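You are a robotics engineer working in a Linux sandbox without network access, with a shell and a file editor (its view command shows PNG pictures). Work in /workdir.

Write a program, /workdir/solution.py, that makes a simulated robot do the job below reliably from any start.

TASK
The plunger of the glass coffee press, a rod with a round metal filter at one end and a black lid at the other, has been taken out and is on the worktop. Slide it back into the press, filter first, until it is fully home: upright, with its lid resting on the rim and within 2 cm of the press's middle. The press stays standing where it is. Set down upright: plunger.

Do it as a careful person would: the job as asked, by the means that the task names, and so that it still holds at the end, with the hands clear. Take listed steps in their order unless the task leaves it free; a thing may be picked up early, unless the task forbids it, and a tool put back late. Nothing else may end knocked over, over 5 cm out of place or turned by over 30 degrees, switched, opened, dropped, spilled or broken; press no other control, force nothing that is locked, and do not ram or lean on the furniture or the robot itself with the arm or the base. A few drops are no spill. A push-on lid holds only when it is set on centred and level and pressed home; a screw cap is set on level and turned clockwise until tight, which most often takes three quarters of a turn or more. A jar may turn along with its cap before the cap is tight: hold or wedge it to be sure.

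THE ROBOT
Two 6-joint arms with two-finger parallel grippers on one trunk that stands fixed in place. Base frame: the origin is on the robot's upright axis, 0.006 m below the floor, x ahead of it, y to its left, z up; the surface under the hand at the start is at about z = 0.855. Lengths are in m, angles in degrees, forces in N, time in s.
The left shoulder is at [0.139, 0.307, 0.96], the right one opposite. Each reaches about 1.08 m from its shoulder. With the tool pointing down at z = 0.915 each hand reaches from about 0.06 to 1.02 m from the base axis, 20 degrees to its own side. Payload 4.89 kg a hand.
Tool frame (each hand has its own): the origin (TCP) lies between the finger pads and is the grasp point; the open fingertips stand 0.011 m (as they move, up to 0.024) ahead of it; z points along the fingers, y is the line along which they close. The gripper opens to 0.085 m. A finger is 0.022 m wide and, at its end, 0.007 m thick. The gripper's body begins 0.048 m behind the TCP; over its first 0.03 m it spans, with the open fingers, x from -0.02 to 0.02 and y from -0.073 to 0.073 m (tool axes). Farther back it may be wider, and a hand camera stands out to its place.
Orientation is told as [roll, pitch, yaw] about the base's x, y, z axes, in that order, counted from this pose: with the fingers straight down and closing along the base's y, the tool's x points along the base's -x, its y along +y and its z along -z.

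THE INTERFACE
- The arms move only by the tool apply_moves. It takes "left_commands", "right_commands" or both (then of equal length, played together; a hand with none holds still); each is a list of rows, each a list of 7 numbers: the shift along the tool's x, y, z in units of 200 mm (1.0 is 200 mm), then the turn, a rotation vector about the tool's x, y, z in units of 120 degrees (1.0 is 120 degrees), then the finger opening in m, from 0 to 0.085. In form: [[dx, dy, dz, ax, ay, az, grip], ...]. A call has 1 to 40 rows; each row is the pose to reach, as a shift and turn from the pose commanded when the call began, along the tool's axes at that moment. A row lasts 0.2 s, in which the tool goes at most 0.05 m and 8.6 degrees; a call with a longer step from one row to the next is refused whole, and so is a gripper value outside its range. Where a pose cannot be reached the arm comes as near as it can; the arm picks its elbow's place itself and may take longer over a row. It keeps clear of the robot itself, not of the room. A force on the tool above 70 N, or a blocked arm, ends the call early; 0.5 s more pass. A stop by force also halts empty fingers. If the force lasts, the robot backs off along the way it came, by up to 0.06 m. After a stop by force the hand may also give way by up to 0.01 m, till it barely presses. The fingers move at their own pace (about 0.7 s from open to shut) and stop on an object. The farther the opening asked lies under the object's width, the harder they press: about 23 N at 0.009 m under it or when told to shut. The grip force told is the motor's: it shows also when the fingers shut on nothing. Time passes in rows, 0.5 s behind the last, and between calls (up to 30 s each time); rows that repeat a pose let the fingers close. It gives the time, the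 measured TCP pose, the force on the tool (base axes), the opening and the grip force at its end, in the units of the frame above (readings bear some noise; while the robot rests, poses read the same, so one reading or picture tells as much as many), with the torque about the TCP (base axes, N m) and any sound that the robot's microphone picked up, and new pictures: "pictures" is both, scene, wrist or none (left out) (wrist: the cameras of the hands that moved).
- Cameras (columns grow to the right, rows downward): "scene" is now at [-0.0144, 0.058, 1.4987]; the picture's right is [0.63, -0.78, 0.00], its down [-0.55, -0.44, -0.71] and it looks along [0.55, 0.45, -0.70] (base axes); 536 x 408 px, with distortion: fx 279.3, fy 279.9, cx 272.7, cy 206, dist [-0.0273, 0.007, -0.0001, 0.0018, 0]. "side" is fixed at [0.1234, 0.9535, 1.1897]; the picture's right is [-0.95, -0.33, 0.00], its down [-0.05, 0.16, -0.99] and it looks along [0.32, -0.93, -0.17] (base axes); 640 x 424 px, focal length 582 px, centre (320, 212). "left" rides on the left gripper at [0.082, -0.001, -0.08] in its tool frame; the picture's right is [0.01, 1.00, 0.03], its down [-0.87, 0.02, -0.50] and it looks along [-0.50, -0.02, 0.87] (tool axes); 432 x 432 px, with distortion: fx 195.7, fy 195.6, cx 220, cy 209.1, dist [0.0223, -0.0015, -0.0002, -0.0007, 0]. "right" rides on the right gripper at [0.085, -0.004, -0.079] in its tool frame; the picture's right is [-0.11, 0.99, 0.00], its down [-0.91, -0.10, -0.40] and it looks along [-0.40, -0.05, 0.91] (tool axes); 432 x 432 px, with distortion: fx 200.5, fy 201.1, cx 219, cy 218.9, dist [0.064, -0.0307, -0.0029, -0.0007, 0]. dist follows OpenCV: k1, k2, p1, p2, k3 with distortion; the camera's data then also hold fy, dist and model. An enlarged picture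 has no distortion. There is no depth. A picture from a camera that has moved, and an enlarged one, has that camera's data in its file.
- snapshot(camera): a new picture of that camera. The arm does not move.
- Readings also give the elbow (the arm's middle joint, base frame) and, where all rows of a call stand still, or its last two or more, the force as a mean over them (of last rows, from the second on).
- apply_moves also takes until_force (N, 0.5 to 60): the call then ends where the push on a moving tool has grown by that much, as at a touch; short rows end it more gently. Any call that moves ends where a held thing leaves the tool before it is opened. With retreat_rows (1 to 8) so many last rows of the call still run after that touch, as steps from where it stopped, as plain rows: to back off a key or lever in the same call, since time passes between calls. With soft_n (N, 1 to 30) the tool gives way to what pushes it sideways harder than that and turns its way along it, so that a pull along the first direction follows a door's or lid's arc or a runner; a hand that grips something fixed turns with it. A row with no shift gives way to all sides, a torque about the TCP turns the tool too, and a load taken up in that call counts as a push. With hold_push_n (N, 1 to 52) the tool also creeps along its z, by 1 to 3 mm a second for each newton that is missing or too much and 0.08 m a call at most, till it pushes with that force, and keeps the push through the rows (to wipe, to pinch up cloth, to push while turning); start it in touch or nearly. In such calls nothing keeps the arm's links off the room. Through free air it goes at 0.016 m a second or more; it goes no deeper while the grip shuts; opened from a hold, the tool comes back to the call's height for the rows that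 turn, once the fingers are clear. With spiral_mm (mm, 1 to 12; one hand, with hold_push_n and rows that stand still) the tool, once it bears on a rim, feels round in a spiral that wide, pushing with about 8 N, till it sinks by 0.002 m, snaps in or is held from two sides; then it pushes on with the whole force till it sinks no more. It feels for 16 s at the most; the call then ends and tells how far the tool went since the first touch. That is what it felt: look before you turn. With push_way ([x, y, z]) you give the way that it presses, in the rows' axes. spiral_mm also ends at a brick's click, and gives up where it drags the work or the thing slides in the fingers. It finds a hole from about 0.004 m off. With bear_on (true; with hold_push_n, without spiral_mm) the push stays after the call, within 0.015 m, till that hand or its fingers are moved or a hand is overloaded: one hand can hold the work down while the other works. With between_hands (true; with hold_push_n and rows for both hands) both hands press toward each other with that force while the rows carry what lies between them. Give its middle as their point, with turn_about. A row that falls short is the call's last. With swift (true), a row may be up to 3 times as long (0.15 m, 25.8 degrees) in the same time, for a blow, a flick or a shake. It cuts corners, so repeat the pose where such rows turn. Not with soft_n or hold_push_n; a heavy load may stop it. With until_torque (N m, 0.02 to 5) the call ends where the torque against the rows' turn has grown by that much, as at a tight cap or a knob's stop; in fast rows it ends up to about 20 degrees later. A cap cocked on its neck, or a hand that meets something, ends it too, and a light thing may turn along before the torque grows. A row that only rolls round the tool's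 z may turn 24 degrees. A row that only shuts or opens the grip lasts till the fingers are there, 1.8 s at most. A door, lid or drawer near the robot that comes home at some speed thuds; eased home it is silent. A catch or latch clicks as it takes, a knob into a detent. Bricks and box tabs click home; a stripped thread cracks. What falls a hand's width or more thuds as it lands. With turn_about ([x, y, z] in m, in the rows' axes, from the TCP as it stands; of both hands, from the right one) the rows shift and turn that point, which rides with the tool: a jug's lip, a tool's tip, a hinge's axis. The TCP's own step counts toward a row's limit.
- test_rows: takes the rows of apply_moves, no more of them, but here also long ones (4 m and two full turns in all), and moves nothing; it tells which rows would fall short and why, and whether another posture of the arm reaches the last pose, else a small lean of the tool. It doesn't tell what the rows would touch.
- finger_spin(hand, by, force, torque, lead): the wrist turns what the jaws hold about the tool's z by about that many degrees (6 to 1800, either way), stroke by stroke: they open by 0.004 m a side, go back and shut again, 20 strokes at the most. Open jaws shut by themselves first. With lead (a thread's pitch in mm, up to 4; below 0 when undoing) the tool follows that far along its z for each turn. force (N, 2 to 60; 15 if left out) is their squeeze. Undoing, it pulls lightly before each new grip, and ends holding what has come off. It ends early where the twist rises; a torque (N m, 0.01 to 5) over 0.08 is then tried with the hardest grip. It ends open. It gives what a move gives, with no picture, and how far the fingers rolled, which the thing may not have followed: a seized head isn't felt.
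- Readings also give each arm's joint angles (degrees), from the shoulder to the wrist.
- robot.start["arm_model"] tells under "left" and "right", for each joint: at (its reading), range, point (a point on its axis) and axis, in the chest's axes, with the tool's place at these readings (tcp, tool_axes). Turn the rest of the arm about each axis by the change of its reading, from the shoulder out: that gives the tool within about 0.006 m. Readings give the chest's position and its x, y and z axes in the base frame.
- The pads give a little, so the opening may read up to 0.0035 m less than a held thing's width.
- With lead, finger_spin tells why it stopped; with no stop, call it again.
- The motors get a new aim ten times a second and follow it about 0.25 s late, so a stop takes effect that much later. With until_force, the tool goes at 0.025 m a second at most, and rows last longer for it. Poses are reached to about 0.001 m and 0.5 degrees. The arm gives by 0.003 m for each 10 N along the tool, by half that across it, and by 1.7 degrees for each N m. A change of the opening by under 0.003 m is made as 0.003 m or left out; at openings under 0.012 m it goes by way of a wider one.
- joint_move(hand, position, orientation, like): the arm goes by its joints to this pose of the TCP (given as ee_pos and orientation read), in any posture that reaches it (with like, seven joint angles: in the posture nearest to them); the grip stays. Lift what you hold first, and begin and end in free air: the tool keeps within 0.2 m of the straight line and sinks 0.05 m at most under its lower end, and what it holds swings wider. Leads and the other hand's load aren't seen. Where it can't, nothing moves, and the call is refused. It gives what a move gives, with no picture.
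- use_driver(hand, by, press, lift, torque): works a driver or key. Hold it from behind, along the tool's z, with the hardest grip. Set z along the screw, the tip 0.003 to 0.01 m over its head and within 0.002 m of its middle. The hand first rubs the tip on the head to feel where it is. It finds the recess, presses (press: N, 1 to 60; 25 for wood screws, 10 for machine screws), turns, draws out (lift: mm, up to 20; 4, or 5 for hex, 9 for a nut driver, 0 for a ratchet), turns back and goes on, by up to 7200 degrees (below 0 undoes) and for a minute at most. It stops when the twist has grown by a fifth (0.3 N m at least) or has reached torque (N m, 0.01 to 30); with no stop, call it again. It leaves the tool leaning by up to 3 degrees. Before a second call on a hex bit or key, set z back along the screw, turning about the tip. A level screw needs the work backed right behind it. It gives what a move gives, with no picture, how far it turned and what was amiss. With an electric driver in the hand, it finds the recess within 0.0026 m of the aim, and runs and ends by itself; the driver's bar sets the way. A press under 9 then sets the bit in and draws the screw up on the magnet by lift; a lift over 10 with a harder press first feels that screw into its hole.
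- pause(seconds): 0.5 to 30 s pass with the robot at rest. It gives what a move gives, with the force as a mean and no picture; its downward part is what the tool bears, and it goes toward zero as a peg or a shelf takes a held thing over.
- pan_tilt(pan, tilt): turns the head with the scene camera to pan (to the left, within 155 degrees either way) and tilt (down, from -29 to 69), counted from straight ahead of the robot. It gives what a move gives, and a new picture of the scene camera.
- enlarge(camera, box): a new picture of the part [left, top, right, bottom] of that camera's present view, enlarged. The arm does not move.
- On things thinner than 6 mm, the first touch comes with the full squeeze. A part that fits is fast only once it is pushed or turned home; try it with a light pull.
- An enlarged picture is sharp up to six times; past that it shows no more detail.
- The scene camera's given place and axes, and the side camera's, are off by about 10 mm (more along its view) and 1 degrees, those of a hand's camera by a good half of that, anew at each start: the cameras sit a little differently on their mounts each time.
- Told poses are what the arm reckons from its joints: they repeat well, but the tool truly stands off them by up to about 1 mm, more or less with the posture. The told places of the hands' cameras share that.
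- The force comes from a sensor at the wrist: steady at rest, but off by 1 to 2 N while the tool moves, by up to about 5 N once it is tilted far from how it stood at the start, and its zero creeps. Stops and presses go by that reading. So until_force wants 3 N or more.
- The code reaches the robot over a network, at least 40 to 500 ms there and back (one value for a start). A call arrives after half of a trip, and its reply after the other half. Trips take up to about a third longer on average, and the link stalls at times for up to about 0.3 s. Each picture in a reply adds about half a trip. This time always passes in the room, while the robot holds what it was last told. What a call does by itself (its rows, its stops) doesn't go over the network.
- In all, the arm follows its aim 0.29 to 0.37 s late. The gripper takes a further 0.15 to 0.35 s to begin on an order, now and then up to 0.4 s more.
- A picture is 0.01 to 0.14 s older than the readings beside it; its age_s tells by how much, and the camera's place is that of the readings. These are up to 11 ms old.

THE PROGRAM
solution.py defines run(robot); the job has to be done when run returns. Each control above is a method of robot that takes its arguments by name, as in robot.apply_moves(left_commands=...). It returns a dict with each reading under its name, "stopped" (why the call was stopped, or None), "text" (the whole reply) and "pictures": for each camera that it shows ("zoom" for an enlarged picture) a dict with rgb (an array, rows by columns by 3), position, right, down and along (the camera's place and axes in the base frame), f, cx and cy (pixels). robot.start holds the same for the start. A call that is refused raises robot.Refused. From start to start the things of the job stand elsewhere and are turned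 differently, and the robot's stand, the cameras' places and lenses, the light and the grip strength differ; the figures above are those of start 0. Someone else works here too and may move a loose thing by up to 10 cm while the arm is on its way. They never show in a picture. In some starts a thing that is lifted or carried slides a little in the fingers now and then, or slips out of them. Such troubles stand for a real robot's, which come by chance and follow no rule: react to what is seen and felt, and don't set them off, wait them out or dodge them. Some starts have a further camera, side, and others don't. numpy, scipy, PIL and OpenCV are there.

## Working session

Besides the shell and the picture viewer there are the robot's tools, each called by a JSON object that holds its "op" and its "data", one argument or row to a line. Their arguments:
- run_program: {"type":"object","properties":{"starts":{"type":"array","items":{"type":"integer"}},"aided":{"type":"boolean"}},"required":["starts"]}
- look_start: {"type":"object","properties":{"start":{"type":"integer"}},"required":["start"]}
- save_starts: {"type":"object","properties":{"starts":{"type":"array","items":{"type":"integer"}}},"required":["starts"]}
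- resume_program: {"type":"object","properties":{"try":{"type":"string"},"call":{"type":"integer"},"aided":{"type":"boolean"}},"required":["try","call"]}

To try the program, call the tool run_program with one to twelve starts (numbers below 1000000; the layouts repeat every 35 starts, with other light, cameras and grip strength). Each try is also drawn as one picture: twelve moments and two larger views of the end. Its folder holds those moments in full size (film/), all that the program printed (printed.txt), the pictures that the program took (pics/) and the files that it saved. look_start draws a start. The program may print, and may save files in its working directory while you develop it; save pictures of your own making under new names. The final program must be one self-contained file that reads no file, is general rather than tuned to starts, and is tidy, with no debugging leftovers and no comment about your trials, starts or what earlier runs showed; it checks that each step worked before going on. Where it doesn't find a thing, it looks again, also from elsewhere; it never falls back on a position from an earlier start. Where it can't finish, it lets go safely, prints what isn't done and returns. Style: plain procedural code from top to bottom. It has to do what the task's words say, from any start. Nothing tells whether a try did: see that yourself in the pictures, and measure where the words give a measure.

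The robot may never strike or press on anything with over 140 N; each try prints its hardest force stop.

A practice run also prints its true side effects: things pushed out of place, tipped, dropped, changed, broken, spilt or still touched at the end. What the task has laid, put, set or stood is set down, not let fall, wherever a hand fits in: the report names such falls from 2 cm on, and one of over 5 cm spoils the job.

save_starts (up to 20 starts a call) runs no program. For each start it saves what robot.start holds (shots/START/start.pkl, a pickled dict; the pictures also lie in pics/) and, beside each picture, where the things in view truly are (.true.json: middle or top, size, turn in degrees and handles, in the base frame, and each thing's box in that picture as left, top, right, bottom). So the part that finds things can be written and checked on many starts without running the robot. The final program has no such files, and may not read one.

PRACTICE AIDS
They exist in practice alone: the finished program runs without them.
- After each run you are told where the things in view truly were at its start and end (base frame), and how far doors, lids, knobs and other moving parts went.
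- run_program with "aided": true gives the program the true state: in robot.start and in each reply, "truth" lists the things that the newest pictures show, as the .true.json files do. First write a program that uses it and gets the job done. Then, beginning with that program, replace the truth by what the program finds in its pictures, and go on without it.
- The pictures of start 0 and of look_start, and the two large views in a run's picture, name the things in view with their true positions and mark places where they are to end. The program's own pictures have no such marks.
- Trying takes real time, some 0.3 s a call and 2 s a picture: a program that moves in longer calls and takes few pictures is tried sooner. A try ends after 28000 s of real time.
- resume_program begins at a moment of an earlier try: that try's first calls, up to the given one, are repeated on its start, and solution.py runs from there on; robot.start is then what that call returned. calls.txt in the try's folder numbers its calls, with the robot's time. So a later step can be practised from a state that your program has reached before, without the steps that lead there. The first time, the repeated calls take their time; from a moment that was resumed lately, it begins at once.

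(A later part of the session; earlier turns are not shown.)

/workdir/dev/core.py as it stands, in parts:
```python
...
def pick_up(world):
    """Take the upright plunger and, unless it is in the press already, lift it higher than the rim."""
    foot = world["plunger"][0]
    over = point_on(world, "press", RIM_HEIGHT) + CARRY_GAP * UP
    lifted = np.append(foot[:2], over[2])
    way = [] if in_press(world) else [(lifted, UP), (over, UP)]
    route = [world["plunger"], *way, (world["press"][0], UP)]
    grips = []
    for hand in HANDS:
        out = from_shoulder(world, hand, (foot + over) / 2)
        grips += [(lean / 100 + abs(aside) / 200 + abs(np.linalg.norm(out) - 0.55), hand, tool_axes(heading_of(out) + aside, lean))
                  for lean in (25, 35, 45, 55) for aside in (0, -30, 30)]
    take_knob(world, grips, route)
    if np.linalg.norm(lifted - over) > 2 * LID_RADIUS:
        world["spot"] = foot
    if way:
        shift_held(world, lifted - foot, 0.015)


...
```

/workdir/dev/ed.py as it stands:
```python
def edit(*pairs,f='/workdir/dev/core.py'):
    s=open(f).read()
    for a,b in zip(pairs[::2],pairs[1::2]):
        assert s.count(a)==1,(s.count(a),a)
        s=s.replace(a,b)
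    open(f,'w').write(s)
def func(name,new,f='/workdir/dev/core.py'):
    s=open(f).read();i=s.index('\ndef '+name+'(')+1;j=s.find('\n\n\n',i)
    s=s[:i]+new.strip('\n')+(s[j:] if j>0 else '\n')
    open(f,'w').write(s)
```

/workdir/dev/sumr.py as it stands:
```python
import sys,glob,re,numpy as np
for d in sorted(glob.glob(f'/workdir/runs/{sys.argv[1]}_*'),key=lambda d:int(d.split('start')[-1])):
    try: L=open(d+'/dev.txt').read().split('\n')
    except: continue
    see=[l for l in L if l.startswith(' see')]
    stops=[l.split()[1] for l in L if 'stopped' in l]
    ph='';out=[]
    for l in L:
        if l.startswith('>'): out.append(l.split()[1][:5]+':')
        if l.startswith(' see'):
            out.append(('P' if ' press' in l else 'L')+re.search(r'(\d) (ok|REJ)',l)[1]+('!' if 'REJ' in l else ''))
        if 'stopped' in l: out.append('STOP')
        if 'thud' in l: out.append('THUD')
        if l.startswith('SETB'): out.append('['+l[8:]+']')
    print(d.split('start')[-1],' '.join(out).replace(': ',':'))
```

{"op": "run_program", "data": {
  "starts": [2,3,4,5,6,7,8,9,10,11,18,20]
}}

```text
start 2: the program ran to its end; ended at 107 s after 70 calls; force stops 0; side effects: none; picture: runs/010_start2/film.png
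truly, at the start (base frame, m): plunger middle [0.517, -0.004, 0.981], turned 16.0 degrees; press top [0.336, -0.17, 0.895], turned 47.0 degrees; flask cap middle [0.652, 0.067, 1.11], turned -102.0 degrees; vacuum flask middle [0.652, 0.067, 0.993], turned -102.0 degrees; coffee press middle [0.353, -0.151, 0.967], turned 47.0 degrees; mug middle [0.707, -0.045, 0.932], turned 90.0 degrees
truly, at the end (base frame, m): plunger middle [0.336, -0.171, 1.002], turned 13.0 degrees; flask cap middle [0.652, 0.067, 1.11], turned -102.0 degrees
truly, parts that move: top brewing unit drawer slides from 0 (shut) to 457 (open) mm: 0 at the start, 0 to 0 on the way, 0 at the end
Done: the plunger is home, with its lid on the rim of the press.

start 3: the program ran to its end; ended at 81 s after 70 calls; force stops 0; side effects: none; picture: runs/010_start3/film.png
truly, at the start (base frame, m): plunger middle [0.472, 0.114, 0.975], turned 24.0 degrees; press top [0.592, -0.059, 0.89], turned -156.0 degrees; canister lid middle [0.673, 0.275, 1.019], turned -170.0 degrees; coffee press middle [0.568, -0.069, 0.961], turned -156.0 degrees; cocoa canister middle [0.673, 0.275, 0.949], turned -170.0 degrees; flask cap middle [0.787, 0.135, 1.103], turned 126.0 degrees; mug middle [0.748, -0.009, 0.923], turned 92.0 degrees; vacuum flask middle [0.787, 0.135, 0.987], turned 126.0 degrees; tap spout middle [0.71, 0.693, 1.138], turned to 0.0 degrees (shut 0.0, open 60.0)
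truly, at the end (base frame, m): plunger middle [0.591, -0.058, 0.996], turned 24.0 degrees; press top [0.592, -0.059, 0.89], turned -156.0 degrees; canister lid middle [0.673, 0.275, 1.019], turned -170.0 degrees; flask cap middle [0.787, 0.135, 1.103], turned 126.0 degrees
truly, parts that move: tap spout turns from 0 (shut) to 60 (open) degrees: 0 at the start, 0 to 0 on the way, 0 at the end; top brewing unit drawer slides from 0 (shut) to 453 (open) mm: 0 at the start, 0 to 0 on the way, 0 at the end
Done: the plunger is home, with its lid on the rim of the press.

start 4: the program ran to its end; ended at 157 s after 117 calls; force stops 0; side effects: none; picture: runs/010_start4/film.png
truly, at the start (base frame, m): plunger middle [0.314, 0.122, 0.944], turned -94.0 degrees; canister lid middle [0.661, -0.203, 0.987], turned 137.0 degrees; cocoa canister middle [0.661, -0.203, 0.919], turned 137.0 degrees; tap spout middle [0.636, 0.643, 1.105], turned to 0.0 degrees (shut 0.0, open 60.0); coffee press middle [0.396, -0.076, 0.931], turned -12.0 degrees; tap lever middle [0.712, 0.591, 0.917], turned to -0.0 degrees (shut 0.0, open 40.0); mug middle [0.722, 0.033, 0.895], turned 93.0 degrees
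truly, at the end (base frame, m): plunger middle [0.372, -0.07, 0.965], turned -96.0 degrees
truly, parts that move: tap spout turns from 0 (shut) to 60 (open) degrees: 0 at the start, 0 to 0 on the way, 0 at the end; tap lever turns from 0 (shut) to 40 (open) degrees: -0 at the start, -0 to -0 on the way, -0 at the end; top brewing unit drawer slides from 0 (shut) to 445 (open) mm: 0 at the start, 0 to 0 on the way, 0 at the end; second brewing unit drawer slides from 0 (shut) to 445 (open) mm: 0 at the start, 0 to 0 on the way, 0 at the end
Setback: the plunger slipped out of the fingers.
Done: the plunger is home, with its lid on the rim of the press.

start 5: the program ran to its end; ended at 73 s after 64 calls; force stops 0; side effects: none; picture: runs/010_start5/film.png
truly, at the start (base frame, m): plunger middle [0.56, 0.141, 0.941], turned 0.0 degrees; press top [0.557, -0.163, 0.859], turned 84.0 degrees; coffee press middle [0.559, -0.139, 0.927], turned 84.0 degrees; tap spout middle [0.75, 0.507, 1.099], turned to 0.0 degrees (shut 0.0, open 60.0); bag of sugar middle [0.655, -0.358, 0.911], turned 174.0 degrees; mug middle [0.707, -0.011, 0.895], turned 83.0 degrees; top brewing unit drawer middle [0.466, -0.138, 0.734], slid to 0.0 (shut 0.0, open 0.439)
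truly, at the end (base frame, m): plunger middle [0.556, -0.163, 0.961], turned 0.0 degrees; press top [0.557, -0.163, 0.859], turned 84.0 degrees
truly, parts that move: tap spout turns from 0 (shut) to 60 (open) degrees: 0 at the start, 0 to 0 on the way, 0 at the end; top brewing unit drawer slides from 0 (shut) to 439 (open) mm: 0 at the start, 0 to 0 on the way, 0 at the end; tap lever turns from 0 (shut) to 40 (open) degrees: -0 at the start, -0 to -0 on the way, -0 at the end
Done: the plunger is home, with its lid on the rim of the press.

start 6: the program ran to its end; ended at 106 s after 69 calls; force stops 0; side effects: none; picture: runs/010_start6/film.png
truly, at the start (base frame, m): plunger middle [0.323, 0.067, 0.941], turned -116.0 degrees; press top [0.488, -0.149, 0.857], turned -70.0 degrees; coffee press middle [0.497, -0.173, 0.927], turned -70.0 degrees; mug middle [0.616, 0.013, 0.889], turned 91.0 degrees
truly, at the end (base frame, m): plunger middle [0.488, -0.149, 0.962], turned -116.0 degrees; press top [0.488, -0.149, 0.857], turned -70.0 degrees
truly, parts that move: top brewing unit drawer slides from 0 (shut) to 447 (open) mm: 0 at the start, 0 to 0 on the way, 0 at the end
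Done: the plunger is home, with its lid on the rim of the press.

start 7: the program ran to its end; ended at 69 s after 70 calls; force stops 0; side effects: none; picture: runs/010_start7/film.png
truly, at the start (base frame, m): plunger middle [0.292, -0.097, 0.96], turned -117.0 degrees; coffee press middle [0.53, -0.294, 0.946], turned -17.0 degrees; flask cap middle [0.67, -0.163, 0.994], turned -109.0 degrees; mug middle [0.708, -0.266, 0.911], turned 86.0 degrees; vacuum flask middle [0.67, -0.163, 0.927], turned -109.0 degrees
truly, at the end (base frame, m): plunger middle [0.505, -0.287, 0.982], turned -117.0 degrees
truly, parts that move: top brewing unit drawer slides from 0 (shut) to 456 (open) mm: 0 at the start, 0 to 0 on the way, 0 at the end
Done: the plunger is home, with its lid on the rim of the press.

start 8: the program ran to its end; ended at 70 s after 64 calls; force stops 0; side effects: none; picture: runs/010_start8/film.png
truly, at the start (base frame, m): plunger middle [0.438, 0.254, 0.972], turned 111.0 degrees; tap spout middle [0.663, 0.692, 1.135], turned to 0.0 degrees (shut 0.0, open 60.0); flask cap middle [0.535, 0.366, 1.005], turned -179.0 degrees; tap lever middle [0.739, 0.637, 0.943], turned to -0.0 degrees (shut 0.0, open 40.0); vacuum flask middle [0.535, 0.366, 0.938], turned -179.0 degrees; coffee press middle [0.418, 0.104, 0.958], turned 24.0 degrees; canister lid middle [0.706, 0.263, 1.015], turned 44.0 degrees; flask cap middle [0.67, 0.022, 1.006], turned 25.0 degrees; cocoa canister middle [0.706, 0.263, 0.946], turned 44.0 degrees; vacuum flask middle [0.67, 0.022, 0.934], turned 25.0 degrees
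truly, at the end (base frame, m): plunger middle [0.394, 0.094, 0.993], turned 111.0 degrees; flask cap middle [0.535, 0.366, 1.005], turned -179.0 degrees; vacuum flask middle [0.535, 0.366, 0.938], turned -179.0 degrees
truly, parts that move: tap spout turns from 0 (shut) to 60 (open) degrees: 0 at the start, 0 to 0 on the way, 0 at the end; tap lever turns from 0 (shut) to 40 (open) degrees: -0 at the start, -0 to -0 on the way, -0 at the end; top brewing unit drawer slides from 0 (shut) to 455 (open) mm: 0 at the start, 0 to 0 on the way, 0 at the end
Done: the plunger is home, with its lid on the rim of the press.

start 9: the program ran to its end; ended at 75 s after 71 calls; force stops 0; side effects: none; picture: runs/010_start9/film.png
truly, at the start (base frame, m): plunger middle [0.572, 0.146, 0.934], turned 26.0 degrees; flask cap middle [0.741, 0.304, 0.979], turned 119.0 degrees; flask cap middle [0.759, 0.18, 0.966], turned -68.0 degrees; vacuum flask middle [0.741, 0.304, 0.898], turned 119.0 degrees; vacuum flask middle [0.759, 0.18, 0.902], turned -68.0 degrees; canister lid middle [0.693, -0.258, 0.976], turned 96.0 degrees; coffee press middle [0.457, -0.098, 0.92], turned 122.0 degrees; cocoa canister middle [0.693, -0.258, 0.909], turned 96.0 degrees; mug middle [0.626, 0.005, 0.886], turned 87.0 degrees; tap spout middle [0.74, 0.603, 1.091], turned to 0.0 degrees (shut 0.0, open 60.0); tap lever middle [0.809, 0.544, 0.907], turned to 0.0 degrees (shut 0.0, open 40.0); top brewing unit drawer middle [0.499, -0.057, 0.727], slid to 0.0 (shut 0.0, open 0.437)
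truly, at the end (base frame, m): plunger middle [0.47, -0.119, 0.954], turned 26.0 degrees
truly, parts that move: tap spout turns from 0 (shut) to 60 (open) degrees: 0 at the start, 0 to 0 on the way, 0 at the end; tap lever turns from 0 (shut) to 40 (open) degrees: 0 at the start, 0 to 0 on the way, 0 at the end; top brewing unit drawer slides from 0 (shut) to 437 (open) mm: 0 at the start, 0 to 0 on the way, 0 at the end
Done: the plunger is home, with its lid on the rim of the press.

start 10: the program ran to its end; ended at 74 s after 64 calls; force stops 0; side effects: none; picture: runs/010_start10/film.png
truly, at the start (base frame, m): plunger middle [0.795, 0.051, 0.951], turned -38.0 degrees; press top [0.648, -0.049, 0.867], turned -84.0 degrees; flask cap middle [0.794, 0.204, 0.986], turned -86.0 degrees; canister lid middle [0.928, -0.208, 0.994], turned -53.0 degrees; coffee press middle [0.651, -0.074, 0.937], turned -84.0 degrees; cocoa canister middle [0.928, -0.208, 0.925], turned -53.0 degrees; travel mug middle [0.794, 0.204, 0.921], turned -86.0 degrees; flask cap middle [0.925, 0.121, 0.985], turned 104.0 degrees
truly, at the end (base frame, m): plunger middle [0.648, -0.049, 0.972], turned -38.0 degrees; flask cap middle [0.794, 0.204, 0.986], turned -86.0 degrees
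truly, parts that move: top brewing unit drawer slides from 0 (shut) to 450 (open) mm: 0 at the start, 0 to 0 on the way, 0 at the end; second brewing unit drawer slides from 0 (shut) to 450 (open) mm: 0 at the start, 0 to 0 on the way, 0 at the end
Done: the plunger is home, with its lid on the rim of the press.

start 11: the program ran to its end; ended at 158 s after 118 calls; force stops 0; side effects: none; picture: runs/010_start11/film.png
truly, at the start (base frame, m): plunger middle [0.361, 0.14, 0.934], turned 133.0 degrees; bag of sugar middle [0.712, -0.206, 0.903], turned 8.0 degrees; coffee press middle [0.448, -0.118, 0.92], turned -23.0 degrees; mug middle [0.721, 0.084, 0.886], turned 92.0 degrees; tap spout middle [0.687, 0.64, 1.092], turned to 0.0 degrees (shut 0.0, open 60.0); top brewing unit drawer middle [0.499, -0.042, 0.726], slid to 0.0 (shut 0.0, open 0.44)
truly, at the end (base frame, m): plunger middle [0.426, -0.106, 0.954], turned 127.0 degrees
truly, parts that move: tap spout turns from 0 (shut) to 60 (open) degrees: 0 at the start, 0 to 0 on the way, 0 at the end; top brewing unit drawer slides from 0 (shut) to 440 (open) mm: 0 at the start, 0 to 0 on the way, 0 at the end; tap lever turns from 0 (shut) to 40 (open) degrees: -0 at the start, -0 to -0 on the way, -0 at the end; second brewing unit drawer slides from 0 (shut) to 440 (open) mm: 0 at the start, 0 to 0 on the way, 0 at the end
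Setback: the plunger slipped out of the fingers.
Done: the plunger is home, with its lid on the rim of the press.

start 18: the program ran to its end; ended at 107 s after 63 calls; force stops 0; side effects: none; picture: runs/010_start18/film.png
truly, at the start (base frame, m): plunger middle [0.59, 0.136, 0.952], turned 3.0 degrees; flask cap middle [0.726, 0.077, 1.077], turned 44.0 degrees; coffee press middle [0.407, 0.02, 0.938], turned 109.0 degrees; vacuum flask middle [0.726, 0.077, 0.963], turned 44.0 degrees; mug middle [0.722, -0.093, 0.903], turned 87.0 degrees; tap spout middle [0.745, 0.578, 1.112], turned to 0.0 degrees (shut 0.0, open 60.0); tap lever middle [0.814, 0.518, 0.924], turned to -0.0 degrees (shut 0.0, open 40.0); top brewing unit drawer middle [0.493, -0.092, 0.741], slid to 0.0 (shut 0.0, open 0.446)
truly, at the end (base frame, m): plunger middle [0.416, -0.005, 0.972], turned 3.0 degrees
truly, parts that move: tap spout turns from 0 (shut) to 60 (open) degrees: 0 at the start, 0 to 0 on the way, 0 at the end; tap lever turns from 0 (shut) to 40 (open) degrees: -0 at the start, -0 to -0 on the way, -0 at the end; top brewing unit drawer slides from 0 (shut) to 446 (open) mm: 0 at the start, 0 to 0 on the way, 0 at the end
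Done: the plunger is home, with its lid on the rim of the press.

start 20: the program ran to its end; ended at 82 s after 65 calls; force stops 0; side effects: none; picture: runs/010_start20/film.png
truly, at the start (base frame, m): plunger middle [0.514, 0.29, 0.955], turned 100.0 degrees; press top [0.431, 0.107, 0.872], turned -113.0 degrees; coffee press middle [0.421, 0.084, 0.942], turned -113.0 degrees; tap spout middle [0.677, 0.682, 1.116], turned to 0.0 degrees (shut 0.0, open 60.0); flask cap middle [0.742, 0.353, 1.001], turned -127.0 degrees; bag of sugar middle [0.671, 0.064, 0.925], turned 126.0 degrees; vacuum flask middle [0.742, 0.353, 0.919], turned -127.0 degrees; tap lever middle [0.752, 0.629, 0.928], turned to 0.0 degrees (shut 0.0, open 40.0)
truly, at the end (base frame, m): plunger middle [0.431, 0.107, 0.976], turned 100.0 degrees; press top [0.431, 0.107, 0.872], turned -113.0 degrees
truly, parts that move: tap spout turns from 0 (shut) to 60 (open) degrees: 0 at the start, 0 to 0 on the way, 0 at the end; tap lever turns from 0 (shut) to 40 (open) degrees: 0 at the start, 0 to 0 on the way, 0 at the end; top brewing unit drawer slides from 0 (shut) to 446 (open) mm: 0 at the start, 0 to 0 on the way, 0 at the end
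Done: the plunger is home, with its lid on the rim of the press.
```

```bash
cd /workdir/dev && python sumr.py 010; grep -v "see.*press" ../runs/010_start4/dev.txt | cut -c1-200 | sed -n 7,32p;  grep -v "see.*press" ../runs/010_start11/dev.txt | cut -c1-200 | sed -n 13,22p
```

```text
2 searc:P1 searc:L2 watch:P3 L3 pick_:L3 L3 enter:P3 L3 P3 L3 L3 push_:P3 L3 STOP P3 L3 let_g:watch:P3 L3
3 searc:P1 searc:L2 watch:P3 L3 pick_:L3 L3 enter:P3! P2 L3 P3 L3 L3 push_:P3 L3 STOP P3 L3 let_g:watch:P3 L3
4 searc:P1 searc:L1 watch:P3 L3 pick_:L3 L3 STOP THUD [pick_up the plunger slipped out of the fingers] watch:P3 searc:L3 stand:L3 L3 set_d:L2 STOP let_g:watch:P3 L3 pick_:L3 L3 enter:P3 L3 L3 push_:P3 L3 STOP P3 L3 let_g:watch:P3 L3
5 searc:P2 searc:L2 watch:P3 L3 pick_:L3 L3 enter:P3! P2 L3 L3 push_:P3 L3 STOP P3 L3 let_g:watch:P3 L3
6 searc:P1 searc:L1 watch:P3 L3 pick_:L3 L3 enter:P3 L3 P3 L3 L3 push_:P3 L3 STOP P3 L3 let_g:watch:P3 L3
7 searc:P2 searc:L2 watch:P3 L3 pick_:L2 L3 enter:P2 L3 P2 L3 L3 push_:P2 L3 STOP P3 L3 let_g:watch:P3 L3
8 searc:P2 searc:L2 watch:P3 L3 pick_:L3 L3 enter:P3 L3 L3 push_:P3 L3 STOP P3 L3 let_g:watch:P3 L3
9 searc:P1 searc:L2 watch:P3 L3 pick_:L3 L3 enter:P3 L3 P3 L3 L3 push_:P3 L3 STOP P3 L3 let_g:watch:P3 L3
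10 searc:P2 searc:L2 watch:P3 L3 pick_:L3 L3 enter:P2 L3 L3 push_:P3 L3 STOP P3 L3! L2 let_g:watch:P3 L3
11 searc:P1 searc:L2 watch:P3 L3 pick_:L3 L3 STOP THUD [pick_up the plunger slipped out of the fingers] watch:P3 searc:L3 stand:L3 L3 set_d:L2 STOP let_g:watch:P3 L3 pick_:L3 L3 enter:P3 L3 L3 push_:P3 L3 STOP P3 L3 let_g:watch:P3 L3
18 searc:P1 searc:L2 watch:P3 L3 pick_:L3 L3 enter:P3 L3 L3 push_:P3 L3 STOP P3 L3! L2 let_g:watch:P3 L3
20 searc:P2 searc:L3 watch:P3 L3 pick_:L3 L3 enter:P3 L3 L3 push_:P3 L3 STOP P3 L3 let_g:watch:P3 L3
 see 11 plunger s:0.92 l:0.77 r:0.60 3 ok at [0.314  0.1165 0.8454] tilt 0.1 [1.011 0.998 1.009 1.004 0.846]
> pick_up
   mv 25.1 right 29 [0.2934, 0.085, 1.1041] [0.0, -25.2, 57.4] F [0.1, 0.1, 0.7] w 0.0624 0.1  
 see 14 plunger s:0.76 l:0.81 r:0.82 3 ok at [0.3127 0.1212 0.846 ] tilt 0.1 [1.011 0.998 1.009 1.004 0.846]
   mv 27.7 right 3 [0.3011, 0.1027, 1.0728] [0.0, -25.1, 57.5] F [-0.1, 0.6, 0.8] w 0.0624 0.0  
   mv 30.8 right 12 [0.3121, 0.1184, 1.032] [0.4, -24.9, 56.8] F [0.2, 0.7, 0.7] w 0.0624 0.0  
 see 17 plunger s:0.62 l:0.78 r:0.80 3 ok at [0.3123 0.1218 0.8457] tilt 0.1 [1.012 0.998 1.01  1.005 0.846]
   mv 33.9 right 2 [0.312, 0.1183, 1.0322] [0.4, -24.8, 56.8] F [0.0, 0.5, 1.1] w 0.0288 61.5  
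   mv 36.6 right 14 [0.3117, 0.1182, 1.179] [0.4, -24.8, 56.8] F [-0.4, 0.2, 0.1] w 0.0 48.0 stopped in row 11 (right hand): the held thing left the tool; the commanded pose thud
SETBACK pick_up the plunger slipped out of the fingers
> watch
   mv 38.0 left 3 [0.3799, 0.3815, 1.3161] [0.4, -30.1, -96.1] F [-2.3, 0.6, 1.0] w 0.0853 0.0  
   mv 42.9 right 21 [0.3797, -0.3366, 1.3165] [0.1, -29.7, 95.8] F [-0.6, 0.5, -0.1] w 0.0 47.6  
> search plunger
 see 30 plunger s:X l:X r:X s:X s:X s:X s:0.87 l:0.84 r:0.88 3 ok at [0.3346 0.142  0.8835] tilt 86.6 [1.014 0.995 1.012 1.003 0.847]
> stand_up
   mv 64.3 left 31 [0.5025, 0.3076, 0.9569] [0.5, 42.1, 44.4] F [-1.9, 1.5, 1.3] w 0.0624 0.0  
 see 33 plunger s:0.90 l:0.89 r:0.82 3 ok at [0.3364 0.1422 0.8854] tilt 86.7 [1.013 0.994 1.011 1.002 0.849]
   mv 66.8 left 3 [0.4891, 0.2915, 0.9342] [0.0, 41.5, 44.1] F [-1.4, 1.5, 1.5] w 0.0624 0.0  
   mv 70.0 left 12 [0.4686, 0.2706, 0.9] [0.0, 41.5, 44.6] F [-1.3, 1.4, 1.7] w 0.0624 0.0  
 see 36 plunger s:0.90 l:0.88 r:0.70 3 ok at [0.3365 0.1425 0.8858] tilt 86.7 [1.013 0.993 1.01  1.002 0.849]
   mv 73.0 left 2 [0.4686, 0.2708, 0.8996] [0.0, 41.5, 44.6] F [-1.5, 1.5, 2.1] w 0.0292 61.7  
   mv 77.9 left 21 [0.3829, 0.1882, 1.0394] [-0.8, -44.9, 45.0] F [-0.2, -0.1, -1.2] w 0.0292 61.5  
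> set_down
 see 39 plunger s:X l:0.81 r:0.60 2 ok at [0.3843 0.1897 0.8555] tilt 0.2 [1.012 0.993 1.01  1.001 0.85 ]
   mv 79.9 left 1 [0.3828, 0.1882, 1.0396] [-0.7, -44.9, 44.9] F [-0.3, 0.2, -1.1] w 0.0292 61.4  
 see 18 plunger s:0.65 l:0.76 r:0.73 3 ok at [0.3618 0.1432 0.8413] tilt 0.0 [0.999 0.984 0.998 0.992 0.841]
   mv 35.3 right 2 [0.3603, 0.1415, 1.0253] [-0.1, -25.0, 52.6] F [1.4, -0.5, 2.2] w 0.0286 69.1  
   mv 37.3 right 13 [0.3604, 0.1416, 1.1257] [-0.1, -25.1, 52.6] F [1.4, -0.3, 1.5] w 0.0 52.9 stopped in row 7 (right hand): the held thing left the tool; the commanded pose  thud
SETBACK pick_up the plunger slipped out of the fingers
> watch
   mv 38.7 left 3 [0.3802, 0.4038, 1.3111] [-0.1, -29.9, -87.7] F [0.1, 0.4, -0.7] w 0.0853 0.1  
   mv 44.3 right 24 [0.3806, -0.3696, 1.3108] [0.1, -30.1, 88.1] F [0.9, -0.9, 2.1] w 0.0 52.6  
> search plunger
 see 31 plunger s:X l:X r:X s:X s:X s:X s:0.84 l:0.78 r:0.88 3 ok at [0.3498 0.137  0.8781] tilt 86.7 [0.999 0.981 0.999 0.991 0.842]
> stand_up
```

View /workdir/runs/010_start4/film.png

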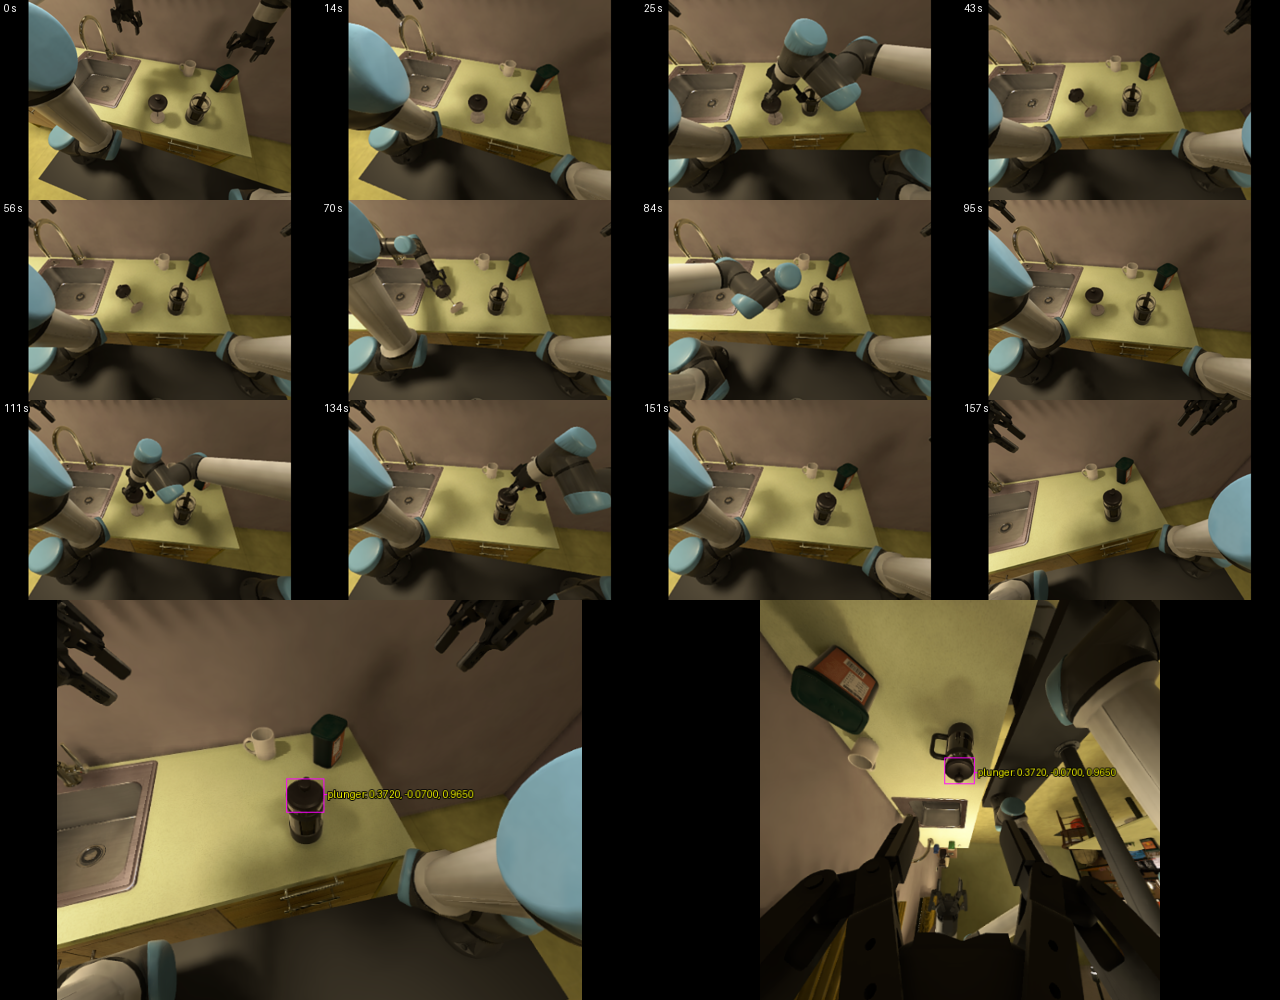

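{"op": "run_program", "data": {
  "starts": [21,22,23,24,25,26,27,28,29,30,31,32]
}}

```text
start 21: the program ran to its end; ended at 75 s after 71 calls; force stops 0; side effects: none; picture: runs/011_start21/film.png
truly, at the start (base frame, m): plunger middle [0.556, 0.157, 0.971], turned 148.0 degrees; mug middle [0.601, -0.059, 0.917], turned 88.0 degrees; coffee press middle [0.446, -0.074, 0.957], turned -121.0 degrees; flask cap middle [0.704, 0.049, 1.018], turned 45.0 degrees; vacuum flask middle [0.704, 0.049, 0.934], turned 45.0 degrees; top brewing unit drawer middle [0.516, -0.126, 0.755], slid to 0.0 (shut 0.0, open 0.458); tap spout middle [0.758, 0.569, 1.136], turned to 0.0 degrees (shut 0.0, open 60.0)
truly, at the end (base frame, m): plunger middle [0.459, -0.052, 0.992], turned 149.0 degrees
truly, parts that move: top brewing unit drawer slides from 0 (shut) to 458 (open) mm: 0 at the start, 0 to 0 on the way, 0 at the end; tap spout turns from 0 (shut) to 60 (open) degrees: 0 at the start, 0 to 0 on the way, 0 at the end
Done: the plunger is home, with its lid on the rim of the press.

start 22: the program ran to its end; ended at 98 s after 64 calls; force stops 0; side effects: none; picture: runs/011_start22/film.png
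truly, at the start (base frame, m): plunger middle [0.616, 0.238, 0.985], turned 77.0 degrees; press top [0.429, -0.037, 0.899], turned -164.0 degrees; tap spout middle [0.701, 0.57, 1.15], turned to 0.0 degrees (shut 0.0, open 60.0); flask cap middle [0.638, -0.144, 1.032], turned 140.0 degrees; coffee press middle [0.404, -0.044, 0.971], turned -164.0 degrees; vacuum flask middle [0.638, -0.144, 0.947], turned 140.0 degrees; tap lever middle [0.772, 0.508, 0.956], turned to -0.0 degrees (shut 0.0, open 40.0); mug middle [0.689, 0.062, 0.934], turned 87.0 degrees; top brewing unit drawer middle [0.443, -0.12, 0.768], slid to 0.0 (shut 0.0, open 0.458)
truly, at the end (base frame, m): plunger middle [0.429, -0.038, 1.006], turned 78.0 degrees; flask cap middle [0.638, -0.144, 1.032], turned 140.0 degrees
truly, parts that move: tap spout turns from 0 (shut) to 60 (open) degrees: 0 at the start, 0 to 0 on the way, 0 at the end; tap lever turns from 0 (shut) to 40 (open) degrees: -0 at the start, -0 to -0 on the way, -0 at the end; top brewing unit drawer slides from 0 (shut) to 458 (open) mm: 0 at the start, 0 to 0 on the way, 0 at the end
Done: the plunger is home, with its lid on the rim of the press.

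start 23: the program ran to its end; ended at 69 s after 70 calls; force stops 0; side effects: none; picture: runs/011_start23/film.png
truly, at the start (base frame, m): plunger middle [0.342, 0.016, 0.985], turned 87.0 degrees; press top [0.44, -0.169, 0.898], turned 114.0 degrees; coffee press middle [0.429, -0.146, 0.971], turned 114.0 degrees; bag of sugar middle [0.648, -0.3, 0.949], turned 108.0 degrees; mug middle [0.728, -0.161, 0.936], turned 89.0 degrees; top brewing unit drawer middle [0.492, -0.078, 0.766], slid to 0.0 (shut 0.0, open 0.463)
truly, at the end (base frame, m): plunger middle [0.439, -0.17, 1.007], turned 87.0 degrees; press top [0.44, -0.169, 0.898], turned 114.0 degrees
truly, parts that move: top brewing unit drawer slides from 0 (shut) to 463 (open) mm: 0 at the start, 0 to 0 on the way, 0 at the end
Done: the plunger is home, with its lid on the rim of the press.

start 24: the program ran to its end; ended at 94 s after 64 calls; force stops 0; side effects: none; picture: runs/011_start24/film.png
truly, at the start (base frame, m): plunger middle [0.537, 0.366, 0.961], turned 81.0 degrees; coffee press middle [0.61, 0.076, 0.947], turned 109.0 degrees; tap spout middle [0.709, 0.671, 1.122], turned to 0.0 degrees (shut 0.0, open 60.0); canister lid middle [0.721, -0.157, 1.004], turned 150.0 degrees; tap lever middle [0.783, 0.616, 0.934], turned to -0.0 degrees (shut 0.0, open 40.0); cocoa canister middle [0.721, -0.157, 0.936], turned 150.0 degrees; mug middle [0.739, 0.164, 0.909], turned 92.0 degrees; top brewing unit drawer middle [0.514, -0.021, 0.75], slid to 0.0 (shut 0.0, open 0.448)
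truly, at the end (base frame, m): plunger middle [0.618, 0.051, 0.982], turned 80.0 degrees; canister lid middle [0.721, -0.157, 1.004], turned 150.0 degrees
truly, parts that move: tap spout turns from 0 (shut) to 60 (open) degrees: 0 at the start, 0 to 0 on the way, 0 at the end; tap lever turns from 0 (shut) to 40 (open) degrees: -0 at the start, -0 to -0 on the way, -0 at the end; top brewing unit drawer slides from 0 (shut) to 448 (open) mm: 0 at the start, 0 to 0 on the way, 0 at the end
Done: the plunger is home, with its lid on the rim of the press.

start 25: the program ran to its end; ended at 79 s after 71 calls; force stops 0; side effects: none; picture: runs/011_start25/film.png
truly, at the start (base frame, m): plunger middle [0.483, 0.171, 0.954], turned -27.0 degrees; press top [0.442, -0.062, 0.869], turned -118.0 degrees; coffee press middle [0.43, -0.084, 0.94], turned -118.0 degrees; mug middle [0.592, 0.009, 0.902], turned 89.0 degrees; tap spout middle [0.735, 0.627, 1.116], turned to 0.0 degrees (shut 0.0, open 60.0); top brewing unit drawer middle [0.507, -0.058, 0.741], slid to 0.0 (shut 0.0, open 0.449); tap lever middle [0.807, 0.569, 0.926], turned to -0.0 degrees (shut 0.0, open 40.0)
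truly, at the end (base frame, m): plunger middle [0.442, -0.062, 0.975], turned -27.0 degrees
truly, parts that move: tap spout turns from 0 (shut) to 60 (open) degrees: 0 at the start, 0 to 0 on the way, 0 at the end; top brewing unit drawer slides from 0 (shut) to 449 (open) mm: 0 at the start, 0 to 0 on the way, 0 at the end; tap lever turns from 0 (shut) to 40 (open) degrees: -0 at the start, -0 to -0 on the way, -0 at the end
Done: the plunger is home, with its lid on the rim of the press.

start 26: the program ran to its end; ended at 114 s after 104 calls; force stops 0; side effects: none; picture: runs/011_start26/film.png
truly, at the start (base frame, m): plunger middle [0.493, 0.164, 0.973], turned 72.0 degrees; press top [0.479, -0.11, 0.888], turned 69.0 degrees; flask cap middle [0.643, -0.139, 1.02], turned 153.0 degrees; flask cap middle [0.701, 0.166, 1.009], turned -163.0 degrees; coffee press middle [0.488, -0.086, 0.959], turned 69.0 degrees; vacuum flask middle [0.643, -0.139, 0.936], turned 153.0 degrees; travel mug middle [0.701, 0.166, 0.943], turned -163.0 degrees; mug middle [0.618, -0.025, 0.924], turned 83.0 degrees; tap spout middle [0.805, 0.585, 1.137], turned to 0.0 degrees (shut 0.0, open 60.0); top brewing unit drawer middle [0.511, -0.083, 0.759], slid to 0.0 (shut 0.0, open 0.454)
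truly, at the end (base frame, m): plunger middle [0.479, -0.109, 0.994], turned 107.0 degrees; press top [0.479, -0.11, 0.888], turned 69.0 degrees
truly, parts that move: tap spout turns from 0 (shut) to 60 (open) degrees: 0 at the start, 0 to 0 on the way, 0 at the end; top brewing unit drawer slides from 0 (shut) to 454 (open) mm: 0 at the start, 0 to 0 on the way, 0 at the end
Setback: the plunger slipped out of the fingers.
Setback: the plunger slipped out of the fingers.
Done: the plunger is home, with its lid on the rim of the press.

start 27: the program ran to its end; ended at 84 s after 64 calls; force stops 0; side effects: none; picture: runs/011_start27/film.png
truly, at the start (base frame, m): plunger middle [0.522, 0.076, 0.945], turned 172.0 degrees; press top [0.467, -0.148, 0.861], turned 167.0 degrees; flask cap middle [0.631, 0.219, 1.071], turned -43.0 degrees; vacuum flask middle [0.631, 0.219, 0.957], turned -43.0 degrees; mug middle [0.672, 0.078, 0.893], turned 94.0 degrees; coffee press middle [0.443, -0.143, 0.931], turned 167.0 degrees; top brewing unit drawer middle [0.511, -0.004, 0.733], slid to 0.0 (shut 0.0, open 0.448)
truly, at the end (base frame, m): plunger middle [0.468, -0.148, 0.966], turned 172.0 degrees; press top [0.467, -0.148, 0.861], turned 167.0 degrees; flask cap middle [0.631, 0.219, 1.071], turned -43.0 degrees
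truly, parts that move: top brewing unit drawer slides from 0 (shut) to 448 (open) mm: 0 at the start, 0 to 0 on the way, 0 at the end; second brewing unit drawer slides from 0 (shut) to 448 (open) mm: 0 at the start, 0 to 0 on the way, 0 at the end
Done: the plunger is home, with its lid on the rim of the press.

start 28: the program ran to its end; ended at 96 s after 63 calls; force stops 0; side effects: none; picture: runs/011_start28/film.png
truly, at the start (base frame, m): plunger middle [0.307, 0.019, 0.968], turned -133.0 degrees; flask cap middle [0.574, -0.314, 1.015], turned -26.0 degrees; vacuum flask middle [0.574, -0.314, 0.931], turned -26.0 degrees; coffee press middle [0.359, -0.196, 0.954], turned -165.0 degrees; mug middle [0.742, -0.13, 0.913], turned 94.0 degrees
truly, at the end (base frame, m): plunger middle [0.384, -0.19, 0.989], turned -133.0 degrees; flask cap middle [0.574, -0.314, 1.015], turned -26.0 degrees
truly, parts that move: top brewing unit drawer slides from 0 (shut) to 459 (open) mm: 0 at the start, 0 to 0 on the way, 0 at the end
Done: the plunger is home, with its lid on the rim of the press.

start 29: the program ran to its end; ended at 72 s after 70 calls; force stops 0; side effects: none; picture: runs/011_start29/film.png
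truly, at the start (base frame, m): plunger middle [0.488, 0.277, 0.992], turned -51.0 degrees; press top [0.374, -0.032, 0.905], turned -13.0 degrees; flask cap middle [0.642, -0.086, 1.122], turned 24.0 degrees; flask cap middle [0.666, 0.357, 1.028], turned -101.0 degrees; coffee press middle [0.399, -0.038, 0.977], turned -13.0 degrees; vacuum flask middle [0.642, -0.086, 1.004], turned 24.0 degrees; travel mug middle [0.666, 0.357, 0.96], turned -101.0 degrees; tap spout middle [0.684, 0.706, 1.158], turned to 0.0 degrees (shut 0.0, open 60.0); mug middle [0.645, 0.062, 0.937], turned 95.0 degrees; canister lid middle [0.728, 0.178, 1.036], turned -165.0 degrees; tap lever middle [0.765, 0.655, 0.963], turned to 0.0 degrees (shut 0.0, open 40.0); cocoa canister middle [0.728, 0.178, 0.965], turned -165.0 degrees; top brewing unit drawer middle [0.527, -0.019, 0.774], slid to 0.0 (shut 0.0, open 0.462)
truly, at the end (base frame, m): plunger middle [0.374, -0.032, 1.013], turned -51.0 degrees; flask cap middle [0.642, -0.086, 1.122], turned 24.0 degrees
truly, parts that move: tap spout turns from 0 (shut) to 60 (open) degrees: 0 at the start, 0 to 0 on the way, 0 at the end; tap lever turns from 0 (shut) to 40 (open) degrees: 0 at the start, 0 to 0 on the way, 0 at the end; top brewing unit drawer slides from 0 (shut) to 462 (open) mm: 0 at the start, 0 to 0 on the way, 0 at the end
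Done: the plunger is home, with its lid on the rim of the press.

start 30: the program ran to its end; ended at 72 s after 70 calls; force stops 0; side effects: none; picture: runs/011_start30/film.png
truly, at the start (base frame, m): plunger middle [0.56, -0.028, 0.972], turned -108.0 degrees; press top [0.433, -0.224, 0.887], turned -97.0 degrees; flask cap middle [0.714, 0.079, 1.018], turned -154.0 degrees; coffee press middle [0.43, -0.249, 0.958], turned -97.0 degrees; vacuum flask middle [0.714, 0.079, 0.935], turned -154.0 degrees; mug middle [0.713, -0.243, 0.919], turned 84.0 degrees
truly, at the end (base frame, m): plunger middle [0.433, -0.224, 0.993], turned -108.0 degrees; press top [0.433, -0.224, 0.887], turned -97.0 degrees
truly, parts that move: top brewing unit drawer slides from 0 (shut) to 452 (open) mm: 0 at the start, 0 to 0 on the way, 0 at the end
Done: the plunger is home, with its lid on the rim of the press.

start 31: the program ran to its end; ended at 129 s after 91 calls; force stops 0; side effects: none; picture: runs/011_start31/film.png
truly, at the start (base frame, m): plunger middle [0.524, 0.381, 0.975], turned -173.0 degrees; press top [0.46, 0.076, 0.889], turned -54.0 degrees; coffee press middle [0.476, 0.055, 0.961], turned -54.0 degrees; tap spout middle [0.67, 0.746, 1.14], turned to 0.0 degrees (shut 0.0, open 60.0); flask cap middle [0.742, 0.401, 1.011], turned 86.0 degrees; mug middle [0.669, 0.113, 0.924], turned 95.0 degrees; full carrier bag middle [0.749, -0.093, 1.029], turned 102.0 degrees; tap lever middle [0.75, 0.695, 0.947], turned to -0.0 degrees (shut 0.0, open 40.0); travel mug middle [0.742, 0.401, 0.944], turned 86.0 degrees; top brewing unit drawer middle [0.514, 0.027, 0.759], slid to 0.0 (shut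 0.0, open 0.458)
truly, at the end (base frame, m): plunger middle [0.46, 0.077, 0.996], turned -177.0 degrees; press top [0.46, 0.076, 0.889], turned -54.0 degrees
truly, parts that move: tap spout turns from 0 (shut) to 60 (open) degrees: 0 at the start, 0 to 0 on the way, 0 at the end; tap lever turns from 0 (shut) to 40 (open) degrees: -0 at the start, -0 to -0 on the way, -0 at the end; top brewing unit drawer slides from 0 (shut) to 458 (open) mm: 0 at the start, 0 to 0 on the way, 0 at the end
Setback: the plunger slipped out of the fingers.
Done: the plunger is home, with its lid on the rim of the press.

start 32: the program ran to its end; ended at 93 s after 64 calls; force stops 0; side effects: none; picture: runs/011_start32/film.png
truly, at the start (base frame, m): plunger middle [0.541, 0.207, 0.957], turned -43.0 degrees; press top [0.31, -0.003, 0.873], turned -90.0 degrees; coffee press middle [0.31, -0.028, 0.943], turned -90.0 degrees; flask cap middle [0.698, 0.213, 0.989], turned 97.0 degrees; tap spout middle [0.691, 0.55, 1.118], turned to 0.0 degrees (shut 0.0, open 60.0); mug middle [0.682, 0.094, 0.904], turned 87.0 degrees; vacuum flask middle [0.698, 0.213, 0.924], turned 97.0 degrees; top brewing unit drawer middle [0.44, -0.123, 0.745], slid to 0.0 (shut 0.0, open 0.447); tap lever middle [0.761, 0.489, 0.929], turned to 0.0 degrees (shut 0.0, open 40.0)
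truly, at the end (base frame, m): plunger middle [0.31, -0.003, 0.977], turned -43.0 degrees; press top [0.31, -0.003, 0.873], turned -90.0 degrees
truly, parts that move: tap spout turns from 0 (shut) to 60 (open) degrees: 0 at the start, 0 to 0 on the way, 0 at the end; top brewing unit drawer slides from 0 (shut) to 447 (open) mm: 0 at the start, 0 to 0 on the way, 0 at the end; tap lever turns from 0 (shut) to 40 (open) degrees: 0 at the start, 0 to 0 on the way, 0 at the end
Done: the plunger is home, with its lid on the rim of the press.
```

```bash
cd /workdir/dev && python sumr.py 011 | grep '!\|slip'; for s in 26 31; do grep -B2 -A7 "left the tool" ../runs/011_start$s/dev.txt | grep -v "see.*press\|^>\|SETB" | cut -c1-170; echo; done
```

```text
23 searc:P1 searc:L1 watch:P3 L3 pick_:L3 L3 enter:P3! P2 L3 P3 L3 L3 push_:P3 L3 STOP P3 L3 let_g:watch:P3 L3
24 searc:P2 searc:L2 watch:P3 L3 pick_:L3 L3 enter:P3 L3 L3 push_:P3 L3 STOP P3! P2 L3 let_g:watch:P3 L3
26 searc:P1 searc:L2 watch:P3 L3 pick_:L3 L3 STOP [pick_up the plunger slipped out of the fingers] watch:P3 L3 pick_:L3 L3 STOP [pick_up the plunger slipped out of the fingers] watch:P3 L3 pick_:L3 L3 enter:P3 L3 L3 push_:P3 L3 STOP P3! P2! P2 L3 let_g:watch:P3! P2 L3
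29 searc:P1 searc:L1 watch:P3 L3 pick_:L3 L3 enter:P3! P2 L3 P3 L3 L3 push_:P3 L3 STOP P3 L3 let_g:watch:P3 L3
31 searc:P2 searc:L2 watch:P3 L3 pick_:L3 L3 STOP [pick_up the plunger slipped out of the fingers] watch:P3 L3 pick_:L3 L3 enter:P3 L3 P3 L3 L3 push_:P3 L3 STOP P3 L3 let_g:watch:P3 L3
32 searc:P1 searc:L3 watch:P3 L3 pick_:L3 L3 enter:P3 L3 L3 push_:P3 L3 STOP P3 L3! L2 let_g:watch:P3 L3
 see 18 plunger s:0.82 l:0.80 r:0.60 3 ok at [0.4914 0.167  0.8788] tilt 0.1 [1.03  1.014 1.029 1.024 0.879]
   mv 30.3 left 2 [0.4898, 0.168, 1.0677] [-0.1, -24.6, -42.6] F [0.1, 0.8, 0.5] w 0.0296 46.6  
   mv 31.7 left 14 [0.4896, 0.1681, 1.1283] [0.0, -24.6, -42.6] F [-0.1, 0.7, -0.4] w 0.0 38.4 stopped in row 5 (left hand): the held thing left the tool; the commanded p
   mv 35.8 left 17 [0.3804, 0.4273, 1.349] [0.1, -30.3, -75.6] F [0.5, 0.7, -0.4] w 0.0 37.5  
   mv 37.1 right 3 [0.38, -0.3688, 1.3493] [0.0, -29.8, 75.5] F [-0.6, -0.3, -0.3] w 0.0852 0.1  
 see 24 plunger s:0.85 l:0.96 r:0.80 3 ok at [0.4914 0.1676 0.879 ] tilt 0.1 [1.03  1.014 1.03  1.024 0.879]
--
 see 30 plunger s:0.85 l:0.78 r:0.64 3 ok at [0.4915 0.1676 0.879 ] tilt 0.1 [1.03  1.014 1.03  1.024 0.879]
   mv 53.4 left 2 [0.4901, 0.1692, 1.0689] [0.0, -25.1, -42.3] F [-0.3, 0.7, -0.2] w 0.0296 46.7  
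   mv 54.9 left 14 [0.4897, 0.1694, 1.1401] [0.0, -25.1, -42.3] F [0.3, 0.9, -0.8] w 0.0 28.1 stopped in row 6 (left hand): the held thing left the tool; the commanded po
   mv 58.8 left 16 [0.3806, 0.4281, 1.3491] [0.1, -30.0, -75.5] F [0.1, 1.1, -0.5] w 0.0 27.6  
   mv 60.1 right 3 [0.38, -0.3666, 1.3492] [0.0, -29.8, 75.6] F [-0.4, -0.6, -0.2] w 0.0852 0.0  
 see 36 plunger s:0.81 l:0.94 r:0.75 3 ok at [0.4727 0.1796 0.8793] tilt 0.1 [1.03  1.013 1.03  1.024 0.879]

 see 18 plunger s:0.84 l:0.85 r:0.72 3 ok at [0.524  0.3815 0.878 ] tilt 0.2 [1.042 1.024 1.045 1.039 0.877]
   mv 39.3 left 2 [0.5214, 0.3826, 1.0699] [0.2, -25.1, -23.6] F [0.4, -0.5, -1.2] w 0.0299 59.6  
   mv 41.2 left 14 [0.5212, 0.3827, 1.1427] [0.2, -25.1, -23.6] F [0.9, -0.2, -1.5] w 0.0 32.9 stopped in row 6 (left hand): the held thing left the tool; the commanded p
   mv 45.9 left 19 [0.3797, 0.6198, 1.3472] [0.1, -29.9, -73.8] F [-0.2, 0.6, -1.0] w 0.0 33.2  
   mv 47.5 right 3 [0.3798, -0.1841, 1.3473] [0.1, -29.8, 74.8] F [-0.1, 0.8, -0.1] w 0.0851 0.0  
 see 24 plunger s:0.92 l:0.96 r:0.79 3 ok at [0.5237 0.3813 0.8779] tilt 0.1 [1.042 1.024 1.045 1.039 0.877]
```

```bash
cd /workdir/dev && cp core.py core_v2.py && python - <<'EOF'
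from ed import *
edit('for lean in (25, 35, 45, 55) for aside','for lean in (0, 15, 30, 45, 55) for aside')
EOF
cat core.py wrap.py > ../solution.py
```

```text
(no output)
```

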